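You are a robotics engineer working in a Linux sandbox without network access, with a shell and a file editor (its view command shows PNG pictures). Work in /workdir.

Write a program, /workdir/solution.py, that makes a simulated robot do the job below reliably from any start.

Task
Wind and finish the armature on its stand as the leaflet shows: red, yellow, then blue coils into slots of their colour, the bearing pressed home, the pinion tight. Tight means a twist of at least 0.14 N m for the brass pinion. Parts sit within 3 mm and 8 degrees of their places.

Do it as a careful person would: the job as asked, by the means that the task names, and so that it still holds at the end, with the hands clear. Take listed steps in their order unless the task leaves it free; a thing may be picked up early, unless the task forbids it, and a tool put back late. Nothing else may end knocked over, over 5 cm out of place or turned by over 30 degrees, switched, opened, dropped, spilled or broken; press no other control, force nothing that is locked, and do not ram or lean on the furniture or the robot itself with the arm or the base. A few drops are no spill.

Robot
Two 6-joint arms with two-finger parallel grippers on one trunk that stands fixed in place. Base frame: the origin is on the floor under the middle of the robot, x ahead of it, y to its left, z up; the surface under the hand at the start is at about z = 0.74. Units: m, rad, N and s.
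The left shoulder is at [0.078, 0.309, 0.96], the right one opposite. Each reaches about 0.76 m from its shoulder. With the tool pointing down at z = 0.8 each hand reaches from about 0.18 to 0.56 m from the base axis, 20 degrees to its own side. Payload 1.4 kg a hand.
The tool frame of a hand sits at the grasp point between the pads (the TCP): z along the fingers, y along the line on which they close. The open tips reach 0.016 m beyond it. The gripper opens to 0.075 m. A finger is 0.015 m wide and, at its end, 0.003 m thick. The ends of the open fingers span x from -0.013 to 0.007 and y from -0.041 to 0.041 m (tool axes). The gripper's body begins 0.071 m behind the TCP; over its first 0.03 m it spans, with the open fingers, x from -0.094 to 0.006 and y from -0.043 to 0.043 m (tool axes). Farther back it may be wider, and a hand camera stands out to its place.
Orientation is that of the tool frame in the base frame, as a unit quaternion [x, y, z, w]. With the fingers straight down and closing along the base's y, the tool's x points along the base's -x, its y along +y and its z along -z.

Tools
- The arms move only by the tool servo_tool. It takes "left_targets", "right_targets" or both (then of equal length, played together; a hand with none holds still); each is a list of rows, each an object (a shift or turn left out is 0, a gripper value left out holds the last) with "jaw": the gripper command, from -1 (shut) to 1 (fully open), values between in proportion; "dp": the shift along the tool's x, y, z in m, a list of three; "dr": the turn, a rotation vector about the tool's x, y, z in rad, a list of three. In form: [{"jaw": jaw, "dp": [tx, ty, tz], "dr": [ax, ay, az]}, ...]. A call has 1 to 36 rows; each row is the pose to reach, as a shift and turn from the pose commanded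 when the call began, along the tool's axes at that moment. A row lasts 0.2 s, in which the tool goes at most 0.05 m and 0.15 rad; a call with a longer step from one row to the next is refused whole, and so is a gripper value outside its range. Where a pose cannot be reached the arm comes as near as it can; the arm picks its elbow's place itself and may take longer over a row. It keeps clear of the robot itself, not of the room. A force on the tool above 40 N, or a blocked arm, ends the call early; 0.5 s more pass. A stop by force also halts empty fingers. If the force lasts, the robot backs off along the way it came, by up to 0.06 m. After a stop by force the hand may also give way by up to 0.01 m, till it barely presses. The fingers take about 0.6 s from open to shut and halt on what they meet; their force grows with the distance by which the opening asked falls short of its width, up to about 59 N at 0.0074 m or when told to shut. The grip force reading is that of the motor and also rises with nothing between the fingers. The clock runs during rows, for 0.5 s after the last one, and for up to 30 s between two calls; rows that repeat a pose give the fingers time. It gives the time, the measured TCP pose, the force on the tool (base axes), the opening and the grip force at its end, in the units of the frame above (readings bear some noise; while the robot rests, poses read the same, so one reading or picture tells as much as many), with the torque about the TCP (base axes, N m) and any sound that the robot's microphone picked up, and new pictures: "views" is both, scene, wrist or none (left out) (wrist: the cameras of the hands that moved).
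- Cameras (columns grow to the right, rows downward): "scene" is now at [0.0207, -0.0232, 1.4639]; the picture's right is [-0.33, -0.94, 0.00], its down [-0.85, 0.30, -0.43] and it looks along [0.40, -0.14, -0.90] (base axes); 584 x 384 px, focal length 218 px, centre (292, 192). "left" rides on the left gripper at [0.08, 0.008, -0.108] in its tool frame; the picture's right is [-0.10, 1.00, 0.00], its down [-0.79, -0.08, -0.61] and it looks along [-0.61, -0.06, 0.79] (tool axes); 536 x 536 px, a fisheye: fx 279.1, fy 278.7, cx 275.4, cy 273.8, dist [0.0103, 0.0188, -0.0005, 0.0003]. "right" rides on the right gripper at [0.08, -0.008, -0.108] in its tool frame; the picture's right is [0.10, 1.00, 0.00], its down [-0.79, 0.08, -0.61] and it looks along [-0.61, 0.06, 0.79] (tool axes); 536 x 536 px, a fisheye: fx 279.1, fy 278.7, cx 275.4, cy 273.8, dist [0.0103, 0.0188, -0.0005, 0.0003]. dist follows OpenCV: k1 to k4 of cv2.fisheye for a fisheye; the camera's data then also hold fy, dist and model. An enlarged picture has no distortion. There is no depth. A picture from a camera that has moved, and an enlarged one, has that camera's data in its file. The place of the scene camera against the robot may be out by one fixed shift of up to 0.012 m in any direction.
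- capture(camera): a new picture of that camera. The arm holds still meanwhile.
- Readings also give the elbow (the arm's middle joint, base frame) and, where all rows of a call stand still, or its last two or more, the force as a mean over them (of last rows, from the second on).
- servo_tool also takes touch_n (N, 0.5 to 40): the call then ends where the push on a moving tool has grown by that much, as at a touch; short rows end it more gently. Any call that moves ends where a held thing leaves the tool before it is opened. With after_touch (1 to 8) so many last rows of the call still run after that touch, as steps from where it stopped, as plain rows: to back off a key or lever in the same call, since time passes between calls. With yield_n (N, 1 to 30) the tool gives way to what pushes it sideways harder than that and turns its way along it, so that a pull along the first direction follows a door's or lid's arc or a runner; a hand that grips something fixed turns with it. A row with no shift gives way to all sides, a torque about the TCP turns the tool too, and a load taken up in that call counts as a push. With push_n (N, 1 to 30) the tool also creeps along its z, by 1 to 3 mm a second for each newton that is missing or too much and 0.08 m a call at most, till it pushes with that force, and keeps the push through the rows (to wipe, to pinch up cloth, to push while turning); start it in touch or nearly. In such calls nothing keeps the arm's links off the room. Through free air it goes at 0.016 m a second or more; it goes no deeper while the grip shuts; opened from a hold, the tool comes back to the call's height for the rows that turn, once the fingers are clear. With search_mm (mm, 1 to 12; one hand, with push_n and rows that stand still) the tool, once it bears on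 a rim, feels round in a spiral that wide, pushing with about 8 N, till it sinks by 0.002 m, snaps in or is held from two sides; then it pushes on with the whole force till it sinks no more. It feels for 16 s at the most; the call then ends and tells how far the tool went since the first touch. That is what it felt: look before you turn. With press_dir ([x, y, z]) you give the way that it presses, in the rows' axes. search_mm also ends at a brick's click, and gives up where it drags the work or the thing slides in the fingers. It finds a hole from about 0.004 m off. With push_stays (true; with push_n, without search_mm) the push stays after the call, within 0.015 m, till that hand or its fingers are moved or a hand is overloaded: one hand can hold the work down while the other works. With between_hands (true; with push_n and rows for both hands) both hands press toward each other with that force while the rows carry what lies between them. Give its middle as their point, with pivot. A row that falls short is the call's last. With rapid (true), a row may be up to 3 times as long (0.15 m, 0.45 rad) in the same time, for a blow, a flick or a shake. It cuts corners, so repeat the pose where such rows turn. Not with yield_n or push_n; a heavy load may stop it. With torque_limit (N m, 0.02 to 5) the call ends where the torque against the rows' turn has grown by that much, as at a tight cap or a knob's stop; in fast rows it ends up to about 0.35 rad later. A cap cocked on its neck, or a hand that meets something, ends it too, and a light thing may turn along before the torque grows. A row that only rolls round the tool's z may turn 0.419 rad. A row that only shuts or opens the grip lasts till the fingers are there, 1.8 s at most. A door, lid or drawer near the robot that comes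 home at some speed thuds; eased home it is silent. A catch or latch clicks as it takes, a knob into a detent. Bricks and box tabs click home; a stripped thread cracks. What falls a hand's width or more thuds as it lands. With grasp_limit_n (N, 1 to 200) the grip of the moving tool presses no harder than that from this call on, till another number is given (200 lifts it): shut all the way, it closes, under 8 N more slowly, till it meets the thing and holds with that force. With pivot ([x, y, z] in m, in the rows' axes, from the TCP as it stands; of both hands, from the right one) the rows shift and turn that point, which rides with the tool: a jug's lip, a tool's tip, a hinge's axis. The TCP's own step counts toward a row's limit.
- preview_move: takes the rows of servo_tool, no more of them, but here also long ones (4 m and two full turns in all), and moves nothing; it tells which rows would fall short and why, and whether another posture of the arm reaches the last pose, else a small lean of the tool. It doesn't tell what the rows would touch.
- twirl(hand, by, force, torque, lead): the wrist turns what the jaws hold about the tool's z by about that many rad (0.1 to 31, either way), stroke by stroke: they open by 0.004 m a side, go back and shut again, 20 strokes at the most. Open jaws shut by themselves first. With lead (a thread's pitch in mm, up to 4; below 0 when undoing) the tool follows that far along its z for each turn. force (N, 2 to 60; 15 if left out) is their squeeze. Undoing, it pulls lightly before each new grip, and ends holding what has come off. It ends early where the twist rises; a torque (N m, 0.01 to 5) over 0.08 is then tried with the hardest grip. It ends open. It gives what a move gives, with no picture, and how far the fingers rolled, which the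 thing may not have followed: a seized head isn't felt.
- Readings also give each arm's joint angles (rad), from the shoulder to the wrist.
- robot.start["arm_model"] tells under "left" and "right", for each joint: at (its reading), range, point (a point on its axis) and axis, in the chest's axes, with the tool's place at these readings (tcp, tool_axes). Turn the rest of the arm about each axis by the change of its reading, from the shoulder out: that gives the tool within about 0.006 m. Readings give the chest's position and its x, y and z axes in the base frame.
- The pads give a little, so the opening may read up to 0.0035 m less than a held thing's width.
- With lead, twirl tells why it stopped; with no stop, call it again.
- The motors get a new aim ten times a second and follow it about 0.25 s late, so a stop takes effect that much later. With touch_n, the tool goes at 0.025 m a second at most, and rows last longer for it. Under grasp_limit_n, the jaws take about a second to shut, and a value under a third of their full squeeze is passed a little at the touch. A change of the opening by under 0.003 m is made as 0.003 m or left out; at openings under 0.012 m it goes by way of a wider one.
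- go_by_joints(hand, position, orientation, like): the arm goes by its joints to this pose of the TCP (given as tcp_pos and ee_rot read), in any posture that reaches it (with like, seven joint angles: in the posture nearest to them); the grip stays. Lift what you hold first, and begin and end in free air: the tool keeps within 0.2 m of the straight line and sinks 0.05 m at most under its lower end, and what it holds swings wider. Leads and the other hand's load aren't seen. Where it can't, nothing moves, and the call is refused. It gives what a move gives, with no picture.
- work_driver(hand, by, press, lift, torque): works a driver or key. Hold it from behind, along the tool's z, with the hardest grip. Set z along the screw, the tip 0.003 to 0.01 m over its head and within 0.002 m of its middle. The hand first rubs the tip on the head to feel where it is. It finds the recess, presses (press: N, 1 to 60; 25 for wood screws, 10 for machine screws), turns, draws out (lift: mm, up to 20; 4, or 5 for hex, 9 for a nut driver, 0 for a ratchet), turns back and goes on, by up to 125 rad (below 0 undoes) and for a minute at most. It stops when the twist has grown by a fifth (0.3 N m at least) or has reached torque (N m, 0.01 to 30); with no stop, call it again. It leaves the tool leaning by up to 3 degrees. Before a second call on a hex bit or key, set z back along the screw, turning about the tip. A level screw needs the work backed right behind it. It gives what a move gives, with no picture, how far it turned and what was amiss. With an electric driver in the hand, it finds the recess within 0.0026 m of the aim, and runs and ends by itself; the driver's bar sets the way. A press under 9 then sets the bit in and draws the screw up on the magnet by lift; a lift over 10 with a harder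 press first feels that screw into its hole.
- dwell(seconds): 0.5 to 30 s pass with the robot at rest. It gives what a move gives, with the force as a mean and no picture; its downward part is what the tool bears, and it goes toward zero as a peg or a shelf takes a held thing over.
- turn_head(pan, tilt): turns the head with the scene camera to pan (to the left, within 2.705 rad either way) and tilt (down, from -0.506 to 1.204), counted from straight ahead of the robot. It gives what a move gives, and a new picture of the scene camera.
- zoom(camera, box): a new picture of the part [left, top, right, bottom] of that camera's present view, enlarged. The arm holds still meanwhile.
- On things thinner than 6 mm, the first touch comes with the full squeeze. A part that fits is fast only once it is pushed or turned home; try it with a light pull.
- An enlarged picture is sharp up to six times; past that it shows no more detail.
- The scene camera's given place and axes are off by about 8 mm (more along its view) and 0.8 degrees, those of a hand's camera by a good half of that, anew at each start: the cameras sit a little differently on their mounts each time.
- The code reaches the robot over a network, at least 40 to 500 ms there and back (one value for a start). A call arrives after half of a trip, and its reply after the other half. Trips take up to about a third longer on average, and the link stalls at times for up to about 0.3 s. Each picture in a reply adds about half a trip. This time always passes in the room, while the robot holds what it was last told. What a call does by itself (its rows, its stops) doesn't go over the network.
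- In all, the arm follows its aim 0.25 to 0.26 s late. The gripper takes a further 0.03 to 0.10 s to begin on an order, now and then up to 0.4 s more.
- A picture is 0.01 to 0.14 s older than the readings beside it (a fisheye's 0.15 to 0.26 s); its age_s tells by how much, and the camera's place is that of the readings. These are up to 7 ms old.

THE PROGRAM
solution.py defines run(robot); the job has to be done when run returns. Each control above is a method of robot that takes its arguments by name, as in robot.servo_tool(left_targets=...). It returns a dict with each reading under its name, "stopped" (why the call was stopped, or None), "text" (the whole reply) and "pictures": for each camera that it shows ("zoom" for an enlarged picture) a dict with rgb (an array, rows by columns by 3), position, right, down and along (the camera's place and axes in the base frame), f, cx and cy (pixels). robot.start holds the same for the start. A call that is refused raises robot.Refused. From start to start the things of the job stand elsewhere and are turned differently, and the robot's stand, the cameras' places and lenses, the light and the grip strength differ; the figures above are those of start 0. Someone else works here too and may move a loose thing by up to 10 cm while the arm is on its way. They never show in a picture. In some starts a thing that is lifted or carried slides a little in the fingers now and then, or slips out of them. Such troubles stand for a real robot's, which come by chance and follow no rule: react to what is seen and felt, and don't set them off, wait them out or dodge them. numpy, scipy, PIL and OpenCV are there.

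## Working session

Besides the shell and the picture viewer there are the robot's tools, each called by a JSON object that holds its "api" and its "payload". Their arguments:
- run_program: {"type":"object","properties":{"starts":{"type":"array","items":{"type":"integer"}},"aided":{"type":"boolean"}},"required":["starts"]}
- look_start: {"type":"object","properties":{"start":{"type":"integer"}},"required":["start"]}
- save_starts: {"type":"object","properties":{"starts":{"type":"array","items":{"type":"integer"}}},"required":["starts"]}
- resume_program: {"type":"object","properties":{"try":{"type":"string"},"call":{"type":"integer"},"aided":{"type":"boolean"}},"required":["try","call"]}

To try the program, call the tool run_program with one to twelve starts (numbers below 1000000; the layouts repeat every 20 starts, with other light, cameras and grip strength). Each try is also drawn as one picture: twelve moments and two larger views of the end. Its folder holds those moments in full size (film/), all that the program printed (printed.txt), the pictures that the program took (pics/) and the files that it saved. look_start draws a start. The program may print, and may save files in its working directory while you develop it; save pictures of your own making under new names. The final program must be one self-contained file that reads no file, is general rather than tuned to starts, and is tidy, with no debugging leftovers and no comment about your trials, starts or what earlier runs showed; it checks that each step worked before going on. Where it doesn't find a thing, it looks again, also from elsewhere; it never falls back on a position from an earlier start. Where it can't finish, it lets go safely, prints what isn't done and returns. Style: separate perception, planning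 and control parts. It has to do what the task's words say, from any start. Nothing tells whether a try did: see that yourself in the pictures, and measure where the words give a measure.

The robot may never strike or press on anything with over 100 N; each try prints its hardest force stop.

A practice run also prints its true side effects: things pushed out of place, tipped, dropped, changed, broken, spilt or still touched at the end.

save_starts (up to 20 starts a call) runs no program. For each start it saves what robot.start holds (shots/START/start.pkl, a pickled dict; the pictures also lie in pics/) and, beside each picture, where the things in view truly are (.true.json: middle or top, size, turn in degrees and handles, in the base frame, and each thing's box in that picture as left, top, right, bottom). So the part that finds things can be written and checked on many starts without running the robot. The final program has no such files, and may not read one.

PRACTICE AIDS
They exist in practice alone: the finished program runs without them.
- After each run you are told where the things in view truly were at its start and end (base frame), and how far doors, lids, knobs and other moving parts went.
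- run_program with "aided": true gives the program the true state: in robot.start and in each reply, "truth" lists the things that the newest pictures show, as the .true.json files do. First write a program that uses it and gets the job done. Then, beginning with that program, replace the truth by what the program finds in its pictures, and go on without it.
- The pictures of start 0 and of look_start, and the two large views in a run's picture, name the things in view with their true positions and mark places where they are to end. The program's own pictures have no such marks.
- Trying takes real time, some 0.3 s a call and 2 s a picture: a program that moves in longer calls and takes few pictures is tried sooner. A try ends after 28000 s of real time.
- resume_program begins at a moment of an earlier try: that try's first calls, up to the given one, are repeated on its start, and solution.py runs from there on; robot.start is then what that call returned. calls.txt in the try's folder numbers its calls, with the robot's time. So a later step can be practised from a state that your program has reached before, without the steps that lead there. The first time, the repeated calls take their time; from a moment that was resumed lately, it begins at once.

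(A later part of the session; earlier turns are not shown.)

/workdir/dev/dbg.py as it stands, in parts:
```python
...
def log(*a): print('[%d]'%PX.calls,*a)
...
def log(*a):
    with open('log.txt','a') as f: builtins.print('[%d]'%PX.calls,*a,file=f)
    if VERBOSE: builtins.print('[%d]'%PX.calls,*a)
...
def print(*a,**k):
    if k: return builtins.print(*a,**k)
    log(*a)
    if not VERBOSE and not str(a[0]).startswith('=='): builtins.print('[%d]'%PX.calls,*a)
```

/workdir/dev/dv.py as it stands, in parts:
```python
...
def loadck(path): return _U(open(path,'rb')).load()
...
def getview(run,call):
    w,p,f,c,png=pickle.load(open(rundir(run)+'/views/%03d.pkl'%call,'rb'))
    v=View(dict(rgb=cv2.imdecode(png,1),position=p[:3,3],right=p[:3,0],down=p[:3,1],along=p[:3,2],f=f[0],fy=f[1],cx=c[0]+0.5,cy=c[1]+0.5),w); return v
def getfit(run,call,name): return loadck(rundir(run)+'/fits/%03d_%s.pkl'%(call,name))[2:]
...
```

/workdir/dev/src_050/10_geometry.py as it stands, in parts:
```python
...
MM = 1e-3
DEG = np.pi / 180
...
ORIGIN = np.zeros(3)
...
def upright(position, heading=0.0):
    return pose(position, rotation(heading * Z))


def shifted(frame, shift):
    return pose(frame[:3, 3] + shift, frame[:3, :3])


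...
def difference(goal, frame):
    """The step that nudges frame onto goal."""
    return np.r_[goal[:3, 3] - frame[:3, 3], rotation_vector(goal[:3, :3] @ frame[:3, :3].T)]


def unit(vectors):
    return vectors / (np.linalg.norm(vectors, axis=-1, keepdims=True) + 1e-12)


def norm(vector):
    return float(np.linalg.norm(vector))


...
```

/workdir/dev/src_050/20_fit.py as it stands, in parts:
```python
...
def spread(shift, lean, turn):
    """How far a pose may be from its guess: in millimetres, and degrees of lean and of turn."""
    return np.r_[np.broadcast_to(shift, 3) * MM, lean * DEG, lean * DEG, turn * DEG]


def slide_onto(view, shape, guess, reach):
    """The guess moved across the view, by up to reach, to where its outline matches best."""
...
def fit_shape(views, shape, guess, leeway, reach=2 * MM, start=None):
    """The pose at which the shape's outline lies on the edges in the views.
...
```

View /workdir/view/a.png

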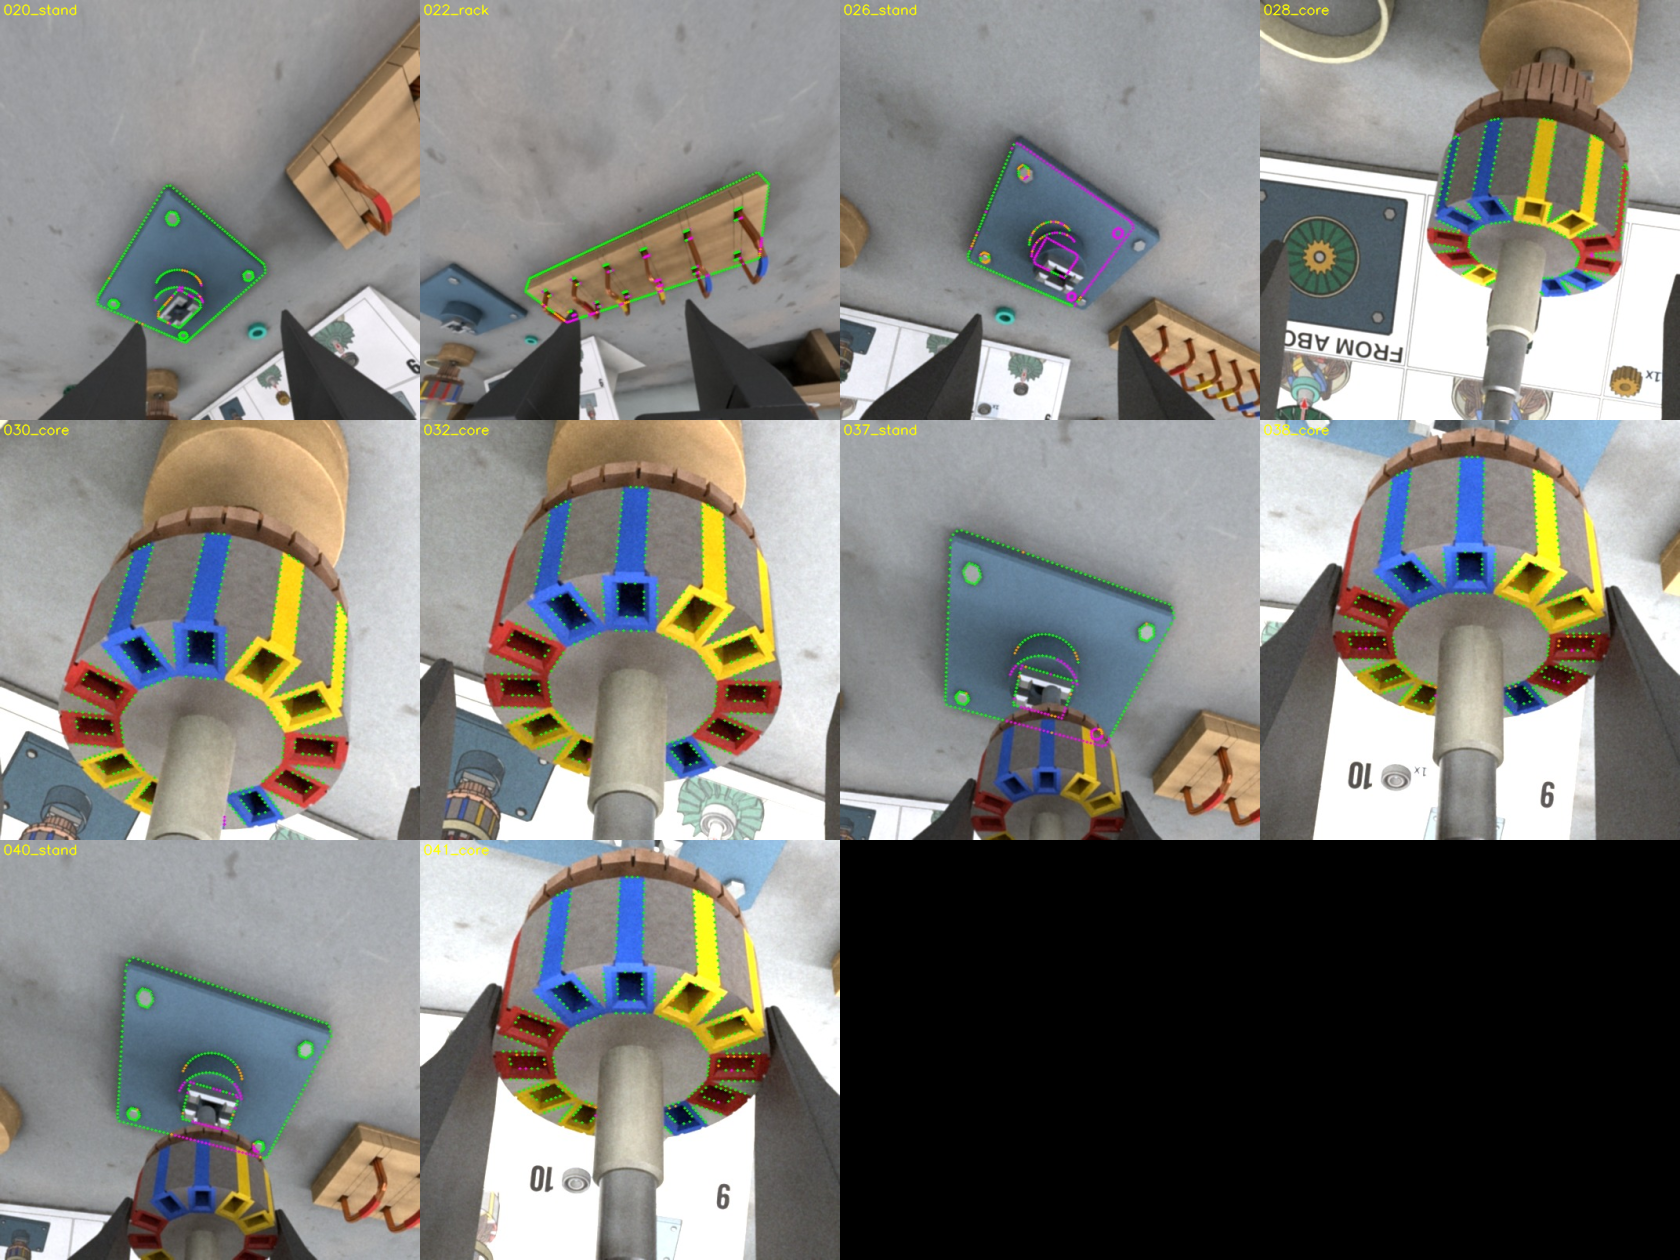

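```bash
cd /workdir; cat > dev/t.py <<'E'
exec(open('/workdir/dev/dv.py').read())
import re,time
def landmark(view, shape, known, reach):
    sight, leeway, best = unit(known[:3, 3] - view.eye), spread(25, 6, 6), None
    starts = [slide_onto(view, shape, shifted(known, depth * sight) @ upright(ORIGIN, turn * DEG), reach)
              for depth in np.arange(-0.03, 0.031, 0.01) for turn in (-4, 0, 4)]
    for start, _ in sorted(starts, key=lambda match: -match[1])[:4]:
        for r in (6 * MM, 2 * MM):
            fit = fit_shape([view], shape, known, leeway, r, start); start = fit.pose
        best = fit if best is None or fit.share > best.share else best
    return best
for pre in sys.argv[1:]:
  for d in sorted(glob.glob('/workdir/runs/%s*'%pre)):
    run=d.split('/')[-1]; out=[]; t0=time.time()
    job=loadck(d+'/ck_prepare.pkl')[1]
    for i,m in enumerate([m for l in open(d+'/log.txt') if (m:=re.match(r'\[(\d+)\]   calibrate (\w+) (\w+)',l))][:4]):
        c=int(m[1]); s,g,lw,r,f=getfit(run,c,m[3]); v=getview(run,c); old=fit_shape([v],s,f,lw,1*MM)
        new=landmark(v,s,job.bench.places[m[3]],0.015 if i%2 else 0.04); dd=difference(new.pose,old.pose)
        out.append('%s %.2f>%.2f %4.1f'%(m[3][0],old.share,new.share,norm(dd[:3])/MM))
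    print(run,' | '.join(out),'%.0fs'%(time.time()-t0))
E
python3 dev/t.py 054 051 045
```

```text
054_start40 s 0.81>0.81  0.0 | r 0.76>0.76  0.0 | s 0.75>0.76  0.1 | c 0.98>0.99  0.0 4s
054_start41 s 0.81>0.81  0.0 | r 0.74>0.74  0.0 | s 0.80>0.80  0.0 | c 0.99>0.99  0.0 4s
054_start52 s 0.90>0.90  0.0 | r 0.75>0.75  0.0 | s 0.73>0.73  0.0 | c 0.97>0.97  0.0 4s
054_start54 s 0.87>0.87  0.0 | r 0.72>0.73  0.0 | s 0.81>0.81  0.0 | c 0.98>0.98  0.0 4s
054_start55 s 0.89>0.89  0.0 | r 0.73>0.73  0.0 | s 0.30>0.87 39.5 | c 0.98>0.98  0.0 4s
054_start56 s 0.83>0.83  0.0 | r 0.70>0.70  0.0 | s 0.80>0.80  0.0 | c 0.99>0.99  0.0 4s
054_start57 s 0.93>0.93  0.0 | r 0.72>0.72  0.0 | s 0.82>0.82  0.0 | c 0.99>0.99  0.0 4s
054_start58 s 0.81>0.81  0.0 | r 0.73>0.73  0.0 | s 0.83>0.83  0.0 | c 0.98>0.98  0.0 4s
054_start59 s 0.83>0.83  0.0 | r 0.74>0.74  0.0 | s 0.78>0.79  0.0 | c 0.97>0.97  0.0 4s
054_start60 s 0.84>0.85  0.0 | r 0.72>0.72  0.0 | s 0.82>0.83  0.0 | c 0.99>0.99  0.0 4s
054_start61 s 0.84>0.84  0.0 | r 0.75>0.76  0.0 | s 0.80>0.80  0.0 | c 0.98>0.98  0.0 4s
054_start62 s 0.85>0.85  0.0 | r 0.74>0.74  0.0 | s 0.72>0.72  0.0 | c 0.99>0.99  0.0 4s
051_start40 s 0.81>0.81  0.0 | r 0.76>0.76  0.0 | s 0.77>0.77  0.0 | c 0.99>0.99  0.0 4s
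051_start41 s 0.82>0.82  0.0 | r 0.72>0.72  0.0 | s 0.81>0.82  0.1 | c 0.99>0.99  0.0 4s
051_start44 s 0.83>0.83  0.0 | r 0.74>0.74  0.0 | s 0.83>0.83  0.0 | c 0.99>0.99  0.0 4s
051_start45 s 0.88>0.88  0.0 | r 0.75>0.75  0.0 | s 0.74>0.74  0.0 | c 0.99>0.99  0.0 4s
051_start46 s 0.88>0.89  0.0 | r 0.76>0.76  0.0 | s 0.79>0.79  0.0 | c 0.99>0.99  0.0 4s
051_start47 s 0.89>0.89  0.0 | r 0.73>0.73  0.0 | s 0.83>0.83  0.0 | c 0.99>0.99  0.0 4s
051_start48 s 0.82>0.82  0.0 | r 0.74>0.74  0.0 | s 0.79>0.80  0.0 | c 0.98>0.98  0.0 4s
051_start49 s 0.84>0.84  0.0 | r 0.74>0.74  0.0 | s 0.73>0.74  0.2 | c 0.98>0.98  0.0 4s
051_start50 s 0.82>0.82  0.0 | r 0.74>0.74  0.0 | s 0.83>0.83  0.0 | c 0.99>0.99  0.0 4s
051_start51 s 0.85>0.85  0.0 | r 0.70>0.70  0.0 | s 0.86>0.86  0.0 | c 0.99>0.99  0.0 4s
051_start52 s 0.88>0.88  0.0 | r 0.76>0.75  0.0 | s 0.71>0.72  0.0 | c 0.97>0.97  0.0 4s
051_start53 s 0.83>0.83  0.0 | r 0.73>0.73  0.0 | s 0.76>0.76  0.0 | c 0.99>0.99  0.0 4s
045_start29 s 0.84>0.84  0.0 | r 0.71>0.71  0.0 | s 0.80>0.80  0.0 | c 0.99>0.99  0.0 4s
045_start30 s 0.87>0.87  0.0 | r 0.75>0.75  0.0 | s 0.76>0.76  0.0 | c 0.98>0.98  0.0 4s
045_start31 s 0.91>0.91  0.0 | r 0.75>0.75  0.0 | s 0.88>0.88  0.0 | c 0.98>0.98  0.0 4s
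045_start32 s 0.82>0.82  0.0 | r 0.75>0.75  0.0 | s 0.66>0.68  0.1 | c 0.98>0.98  0.0 4s
045_start33 s 0.85>0.85  0.0 | r 0.75>0.75  0.0 | s 0.69>0.69  0.0 | c 0.99>0.99  0.0 4s
045_start34 s 0.88>0.88  0.0 | r 0.74>0.74  0.0 | s 0.83>0.83  0.0 | c 0.99>0.99  0.0 4s
045_start35 s 0.88>0.88  0.0 | r 0.74>0.74  0.0 | s 0.77>0.78  0.0 | c 0.98>0.99  0.0 4s
045_start36 s 0.84>0.85  0.0 | r 0.74>0.74  0.0 | s 0.81>0.81  0.0 | c 0.98>0.98  0.0 4s
045_start37 s 0.77>0.77  0.0 | r 0.74>0.74  0.0 | s 0.74>0.74  0.0 | c 0.99>0.99  0.0 4s
045_start38 s 0.86>0.86  0.0 | r 0.75>0.75  0.0 | s 0.78>0.79  0.0 | c 0.99>0.99  0.0 4s
045_start39 s 0.84>0.84  0.0 | r 0.74>0.74  0.0 | s 0.68>0.68  0.0 | c 0.98>0.98  0.0 4s
045_start42 s 0.84>0.85  0.0 | r 0.74>0.74  0.0 | s 0.79>0.79  0.0 | c 0.98>0.98  0.0 4s
```

```bash
cd /workdir && wc -l src/*.py && cat src/00_head.py src/10_geometry.py src/20_fit.py
```

```text
    14 src/00_head.py
    91 src/10_geometry.py
   300 src/20_fit.py
   231 src/30_shapes.py
   130 src/40_find.py
    71 src/50_kinematics.py
   101 src/55_plan.py
   192 src/57_grasps.py
   216 src/60_arm.py
   140 src/65_hand.py
    89 src/70_bench.py
   469 src/80_job.py
  2044 total
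"""Winds and finishes an armature on its stand."""

import copy
from collections import namedtuple
from contextlib import suppress
from functools import cache, cached_property, partial
from itertools import permutations, product, takewhile

import cv2
import numpy as np
from scipy.ndimage import maximum_filter1d
from scipy.spatial.transform import Rotation


# ======================================================================================
# Geometry: a pose is a 4 x 4 matrix, lengths are in metres
# ======================================================================================

MM = 1e-3
DEG = np.pi / 180
X, Y, Z = np.eye(3)
ORIGIN = np.zeros(3)


def rotation(vector):
    return Rotation.from_rotvec(np.asarray(vector, float)).as_matrix()


def rotation_vector(matrix):
    return Rotation.from_matrix(matrix).as_rotvec()


def pose(position=ORIGIN, axes=np.eye(3)):
    result = np.eye(4)
    result[:3, :3], result[:3, 3] = axes, position
    return result


def inverse(frame):
    return pose(-frame[:3, :3].T @ frame[:3, 3], frame[:3, :3].T)


def apply(frame, points):
    return np.asarray(points) @ frame[:3, :3].T + frame[:3, 3]


def upright(position, heading=0.0):
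    return pose(position, rotation(heading * Z))


def shifted(frame, shift):
    return pose(frame[:3, 3] + shift, frame[:3, :3])


def nudged(frame, step):
    """The frame shifted by step[:3] and turned about its origin by step[3:] (outer axes)."""
    return pose(frame[:3, 3] + step[:3], rotation(step[3:]) @ frame[:3, :3])


def turned(frame, point, turn):
    """The frame turned about a point, both given in its own axes."""
    return frame @ pose(point, rotation(turn)) @ pose(-point)


def difference(goal, frame):
    """The step that nudges frame onto goal."""
    return np.r_[goal[:3, 3] - frame[:3, 3], rotation_vector(goal[:3, :3] @ frame[:3, :3].T)]


def unit(vectors):
    return vectors / (np.linalg.norm(vectors, axis=-1, keepdims=True) + 1e-12)


def norm(vector):
    return float(np.linalg.norm(vector))


def wrap(angle, period=2 * np.pi):
    return (angle + period / 2) % period - period / 2


def heading_of(frame):
    return np.arctan2(frame[1, 0], frame[0, 0])


def lean_of(frame):
    return np.arccos(np.clip(frame[2, 2], -1, 1))


def radial(angles):
    angles = np.asarray(angles, float)
    return np.stack([np.cos(angles), np.sin(angles), np.zeros_like(angles)], -1)


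def rectangle(half_x, half_y, height=0.0):
    return np.array([[half_x, half_y, height], [-half_x, half_y, height],
                     [-half_x, -half_y, height], [half_x, -half_y, height]], float)


def rings(*profile, count=72):
    """The corners of a body of revolution, from its (radius, height) profile."""
    out = radial(np.arange(count) * 2 * np.pi / count)
    return np.vstack([out * radius + height * Z for radius, height in profile])


# ======================================================================================
# Perception: pictures, and fitting the outline of a known shape to them
# ======================================================================================

class View:
    """A white-balanced picture with its camera."""

    def __init__(self, picture, white=np.ones(3)):
        self.rgb = cv2.GaussianBlur(picture["rgb"].astype(np.float32), (0, 0), 0.7)
        self.rgb *= (white.mean() / white).astype(np.float32)
        axes = np.column_stack([picture["right"], picture["down"], picture["along"]])
        self.pose = pose(picture["position"], Rotation.from_matrix(axes).as_matrix())
        self.focal = np.array([picture["f"], picture.get("fy", picture["f"])])
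        self.centre = np.array([picture["cx"], picture["cy"]]) - 0.5
        self.dist = picture["dist"] if picture.get("model") == "fisheye" else None
        self.size = np.array(self.rgb.shape[1::-1])

    @cached_property
    def hsv(self):
        return to_hsv(self.rgb)

    @property
    def eye(self):
        return self.pose[:3, 3]

    def project(self, points):
        local = (np.asarray(points) - self.eye) @ self.pose[:3, :3]
        if self.dist is None:
            return self.centre + self.focal * local[..., :2] / np.maximum(local[..., 2:], 1e-4)
        off_axis = np.linalg.norm(local[..., :2], axis=-1, keepdims=True) + 1e-12
        angle = np.arctan2(off_axis, local[..., 2:])
        bent = angle * np.polyval(np.r_[self.dist[::-1], 1.0], angle ** 2)
        return self.centre + self.focal * bent * local[..., :2] / off_axis

    def ray(self, pixels):
        flat = (np.asarray(pixels, float) - self.centre) / self.focal
        if self.dist is not None:
            bent = np.linalg.norm(flat, axis=-1, keepdims=True) + 1e-12
            angle = bent
            for _ in range(8):
                angle = bent / np.polyval(np.r_[self.dist[::-1], 1.0], angle ** 2)
            flat = flat / bent * np.tan(np.minimum(angle, 1.5))
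        return unit(np.concatenate([flat, np.ones_like(flat[..., :1])], -1)) @ self.pose[:3, :3].T

    def on_level(self, pixels, height):
        """Where the rays of these pixels meet the level plane at this height."""
        rays = self.ray(pixels)
        return self.eye + rays * (height - self.eye[2]) / np.minimum(rays[..., 2:], -1e-3)

    def shows(self, pixels, border=4):
        return np.all((pixels > border) & (pixels < self.size - 1 - border), axis=-1)

    def pixels_per_metre(self, point):
        side = unit(np.cross(point - self.eye, self.pose[:3, 1])) * MM
        return norm(self.project(point + side) - self.project(point)) / MM

    def sample(self, pixels):
        grid = pixels.astype(np.float32)
        return cv2.remap(self.rgb, grid[..., 0], grid[..., 1], cv2.INTER_LINEAR, borderMode=cv2.BORDER_REPLICATE)

    def colours_at(self, pixels):
        index = np.clip(np.rint(pixels).astype(int), 0, self.size - 1)
        return self.hsv[index[..., 1], index[..., 0]]


def to_hsv(rgb):
    return cv2.cvtColor(np.ascontiguousarray(rgb, np.float32), cv2.COLOR_RGB2HSV)


def colour(hue, spread, least, most=1.0, darkest=14.0):
    """A test on HSV values for a range of hue and saturation."""
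    def test(hsv):
        return ((np.abs(wrap(hsv[..., 0] - hue, 360.0)) <= spread) & (hsv[..., 1] >= least)
                & (hsv[..., 1] <= most) & (hsv[..., 2] >= darkest))
    return test


def border_of(inside):
    """An edge test: this colour on the inner side and another on the outer."""
    return lambda a, b: inside(a) & ~inside(b)


def between(outside, ratio):
    """An edge test: this colour on the outer side, and the inner side darker by this ratio."""
    return lambda a, b: outside(b) & (a[..., 2] < ratio * b[..., 2])


def brighter(ratio, inside=None):
    """An edge test: the inner side is brighter by this ratio (darker, for a ratio under 1)."""
    def test(a, b):
        step = a[..., 2] > ratio * b[..., 2] if ratio > 1 else a[..., 2] < ratio * b[..., 2]
        return step if inside is None else step & inside(a)
    return test


class Outline:
    """Points on the visible edges of a shape, in its own frame, as seen from an eye.

    Each point has the edge's direction, a direction into the inner side and a colour test.
    Sizes are given in millimetres.
    """

    def __init__(self, eye):
        self.eye = eye / MM
        self.tests, self.rows = [], []

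    def add(self, points, along, inward, test):
        if test not in self.tests:
            self.tests.append(test)
        kind = np.full((len(points), 1), self.tests.index(test))
        self.rows.append(np.hstack([points, np.broadcast_to(along, points.shape),
                                    np.broadcast_to(inward, points.shape), kind]))

    def line(self, start, end, inward, test, gap=1.5):
        start, end = np.asarray(start, float), np.asarray(end, float)
        count = max(1, int(round(norm(end - start) / gap)))
        share = (np.arange(count)[:, None] + 0.5) / count
        self.add(start + share * (end - start), unit(end - start), inward, test)

    def loop(self, corners, test, gap=1.5, trim=0.1):
        """A flat convex face; the edges stop short of its corners."""
        corners = np.asarray(corners, float)
        for start, end in zip(corners, np.roll(corners, -1, 0)):
            cut = trim * (end - start)
            self.line(start + cut, end - cut, unit(corners.mean(0) - (start + end) / 2), test, gap)

    def silhouette(self, corners, test, count=60):
        """The rim of the convex body that these corners span."""
        middle = corners.mean(0)
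        ahead = unit(middle - self.eye)
        side = unit(np.cross(ahead, Z + 0.01 * X))
        seen = (corners - self.eye) @ np.column_stack([side, np.cross(ahead, side), ahead])
        flat = (seen[:, :2] / seen[:, 2:] * 1e3).astype(np.float32)
        order = cv2.convexHull(flat, returnPoints=False).ravel()
        order = np.roll(order, -order.argmin())
        order = np.r_[order, order[0]]
        run = np.r_[0, np.cumsum(np.linalg.norm(np.diff(flat[order].astype(float), axis=0), axis=1))]
        spots = np.interp((np.arange(count) + 0.5) / count * run[-1], run, np.arange(len(order)))
        starts, ends = corners[order[spots.astype(int)]], corners[order[spots.astype(int) + 1]]
        points = starts + (spots % 1)[:, None] * (ends - starts)
        self.add(points, unit(ends - starts), unit(middle - points), test)

    def sweep(self, sections, test, gap=1.5):
        """The two rims of a bar that runs through these cross-sections."""
        for first, second in zip(sections, sections[1:]):
            way = second.mean(0) - first.mean(0)
            across = np.cross(way, first.mean(0) - self.eye)
            if norm(across) > 0.3 * norm(way) * norm(first.mean(0) - self.eye):
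                for side in (unit(across), -unit(across)):
                    outmost = ((first + second) @ side).argmax()
                    self.line(first[outmost], second[outmost], -side, test, gap)

    def circle(self, radius, height, test, inward=(-1, 0), side=0, count=60):
        """A level circle; inward is (outward, upward); side 1 or -1 keeps its near or far part."""
        out = radial((np.arange(count) + 0.5) * 2 * np.pi / count)
        if side:
            out = out[side * (out @ self.eye - radius) > 0.1 * norm(self.eye[:2])]
        self.add(out * radius + height * Z, np.cross(Z, out), inward[0] * out + inward[1] * Z, test)

    def flanks(self, radius, low, high, test, gap=1.5):
        """The two straight sides of an upright cylinder."""
        distance = norm(self.eye[:2])
        if distance > 1.5 * radius:
            for sign in (-1, 1):
                out = radial(np.arctan2(self.eye[1], self.eye[0]) + sign * np.arccos(radius / distance))
                self.line(out * radius + low * Z, out * radius + high * Z, -out, test, gap)

    def hide(self, radius, low, high):
        """Drops the points so far that lie behind this upright cylinder."""
        rows = np.vstack(self.rows)
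        start, way = rows[:, :3], self.eye - rows[:, :3]
        square = (way[:, :2] ** 2).sum(1) + 1e-9
        nearest = -(start[:, :2] * way[:, :2]).sum(1) / square
        half = np.sqrt(np.maximum(nearest ** 2 - ((start[:, :2] ** 2).sum(1) - radius ** 2) / square, 0))
        levels = (np.array([[low], [high]]) - start[:, 2]) / (way[:, 2] + 1e-9)
        enter = np.maximum(np.maximum(nearest - half, levels.min(0)), 0)
        leave = np.minimum(np.minimum(nearest + half, levels.max(0)), 1)
        self.rows = [rows[leave <= enter]]


class Probes:
    """The outline of a shape laid over a view: short scan lines across its edges."""

    SIDE = 3

    def __init__(self, view, shape, frame):
        outline = shape(apply(inverse(frame), view.eye))
        rows = np.vstack(outline.rows)
        points = rows[:, :3] * MM
        pixels, along, inward = (view.project(apply(frame, points + 0.1 * MM * way))
                                 for way in (0, rows[:, 3:6], rows[:, 6:9]))
        along = along - pixels
        step = 0.1 * MM * view.pixels_per_metre(frame[:3, 3])
        normals = unit(along[:, ::-1] * (1, -1))
        facing = ((inward - pixels) * normals).sum(1)
        keep = view.shows(pixels) & (np.linalg.norm(along, axis=1) > 0.15 * step) & (np.abs(facing) > 0.08 * step)
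        self.view, self.tests, self.kinds = view, outline.tests, rows[keep, 9]
        self.points, self.pixels = points[keep], pixels[keep]
        self.normals = (-np.sign(facing)[:, None] * normals)[keep]

    def passes(self, inner, outer):
        passed = np.zeros(inner.shape[:-1], bool)
        for kind, test in enumerate(self.tests):
            rows = self.kinds == kind
            passed[rows] = test(inner[rows], outer[rows])
        return passed

    def best_shift(self, reach, stride):
        """The shift in the picture, within reach, at which most colour tests pass, and their share."""
        steps = np.arange(-(reach // stride), reach // stride + 1) * stride
        shifts = np.stack(np.meshgrid(steps, steps), -1).reshape(-1, 2)
        if not len(self.points):
            return np.zeros(2), 0.0
        spots, side = self.pixels[:, None] + shifts, max(stride, 2.0) * self.normals[:, None]
        score = self.passes(self.view.colours_at(spots - side), self.view.colours_at(spots + side)).mean(0)
        score = cv2.GaussianBlur(score.reshape(len(steps), -1), (0, 0), 0.6).ravel()
        return shifts[score.argmax()], score.max()

    def scan(self, reach):
        """Finds along each scan line the colour steps that pass its test, as offsets in pixels."""
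        self.offsets = np.full((len(self.points), 1), 1e3)
        if not len(self.points):
            return
        steps = np.arange(-reach - self.SIDE, reach + self.SIDE + 1)
        lines = self.pixels[:, None] + steps[:, None] * self.normals[:, None]
        across = self.normals[:, None, ::-1] * (1, -1)
        profile = sum(self.view.sample(lines + k * across) for k in (-1.2, 0, 1.2)) / 3
        slope = np.pad(profile[:, 2:] - profile[:, :-2], ((0, 0), (1, 1), (0, 0)))
        slope = np.linalg.norm(slope - 0.6 * slope.mean(-1, keepdims=True), axis=-1)
        before, here, after = (slope[:, self.SIDE + k:len(steps) - self.SIDE + k] for k in (-1, 0, 1))
        hsv = to_hsv(profile)
        found = (here >= before) & (here > after) & (here > 1.5)
        found &= here > 0.6 * maximum_filter1d(slope, 7, axis=1)[:, self.SIDE:-self.SIDE]
        found &= self.passes(hsv[:, :-2 * self.SIDE], hsv[:, 2 * self.SIDE:]) & self.view.shows(lines[:, self.SIDE:-self.SIDE])
        peak = 0.5 * (before - after) / np.minimum(before - 2 * here + after, -1e-6)
        self.offsets = np.where(found, steps[self.SIDE:-self.SIDE] + peak, 1e3)

    def offsets_at(self, frame):
        return ((self.view.project(apply(frame, self.points)) - self.pixels) * self.normals).sum(1)

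    def misses(self, frame):
        """How far each point lies from the nearest step on its scan line."""
        gaps = self.offsets - self.offsets_at(frame)[:, None]
        return gaps[np.arange(len(gaps)), np.abs(gaps).argmin(1)]


class Fit:
    """A fitted pose, the share of the outline that supports it in each view, and its doubt."""

    def __init__(self, frame, shares, doubt):
        self.pose, self.shares, self.doubt = frame, shares, doubt
        self.share = float(np.mean(shares))


def spread(shift, lean, turn):
    """How far a pose may be from its guess: in millimetres, and degrees of lean and of turn."""
    return np.r_[np.broadcast_to(shift, 3) * MM, lean * DEG, lean * DEG, turn * DEG]


def slide_onto(view, shape, guess, reach):
    """The guess moved across the view, by up to reach, to where its outline matches best."""
    scale = view.pixels_per_metre(guess[:3, 3])
    pixels = max(reach * scale, 4.0)
    shift, score = Probes(view, shape, guess).best_shift(pixels, float(np.clip(pixels / 16, 1.5, 5)))
    ray = view.ray(view.project(guess[:3, 3]) + shift)
    return pose(view.eye + ray * norm(guess[:3, 3] - view.eye), guess[:3, :3]), score


def fit_shape(views, shape, guess, leeway, reach=2 * MM, start=None):
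    """The pose at which the shape's outline lies on the edges in the views.

    The leeway holds it to the guess along the shape's own axes; reach is how far edges are sought.
    """
    frame = guess if start is None else start
    to_own = np.kron(np.eye(2), guess[:3, :3].T) / leeway[:, None]
    for share_of_reach in (1.0, 0.5, 0.25, 0.0):
        probes = [Probes(view, shape, frame) for view in views]
        widths = [max(2.5, share_of_reach * reach * view.pixels_per_metre(frame[:3, 3])) for view in views]
        for probe, width in zip(probes, widths):
            probe.scan(int(width) + 2)
        slopes = [np.column_stack([(probe.offsets_at(nudged(frame, 1e-5 * e)) - probe.offsets_at(frame)) / 1e-5
                                   for e in np.eye(6)]) for probe in probes]
        for narrowing in (1.2, 1.0, 0.8, 0.7, 0.6):
            normal, pull = to_own.T @ to_own, to_own.T @ to_own @ difference(guess, frame)
            for probe, slope, width in zip(probes, slopes, widths):
                misses = probe.misses(frame)
                weights = np.maximum(1 - (misses / (narrowing * width)) ** 2, 0) ** 2 / max(1.0, 0.4 * width) ** 2
                normal += slope.T @ (weights[:, None] * slope)
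                pull += slope.T @ (weights * misses)
            frame = nudged(frame, np.linalg.solve(normal, pull))
    shares = [np.mean(np.abs(probe.misses(frame)) < 1.2) if len(probe.points) > 10 else 0.0 for probe in probes]
    return Fit(frame, shares, np.sqrt(np.diag(np.linalg.inv(normal))))


def locate(view, shape, guess, leeway, reach):
    """Finds a shape within reach of where it is guessed to be."""
    start, _ = slide_onto(view, shape, guess, reach)
    return fit_shape([view], shape, guess, leeway, min(reach / 2, 3 * MM), start)
```

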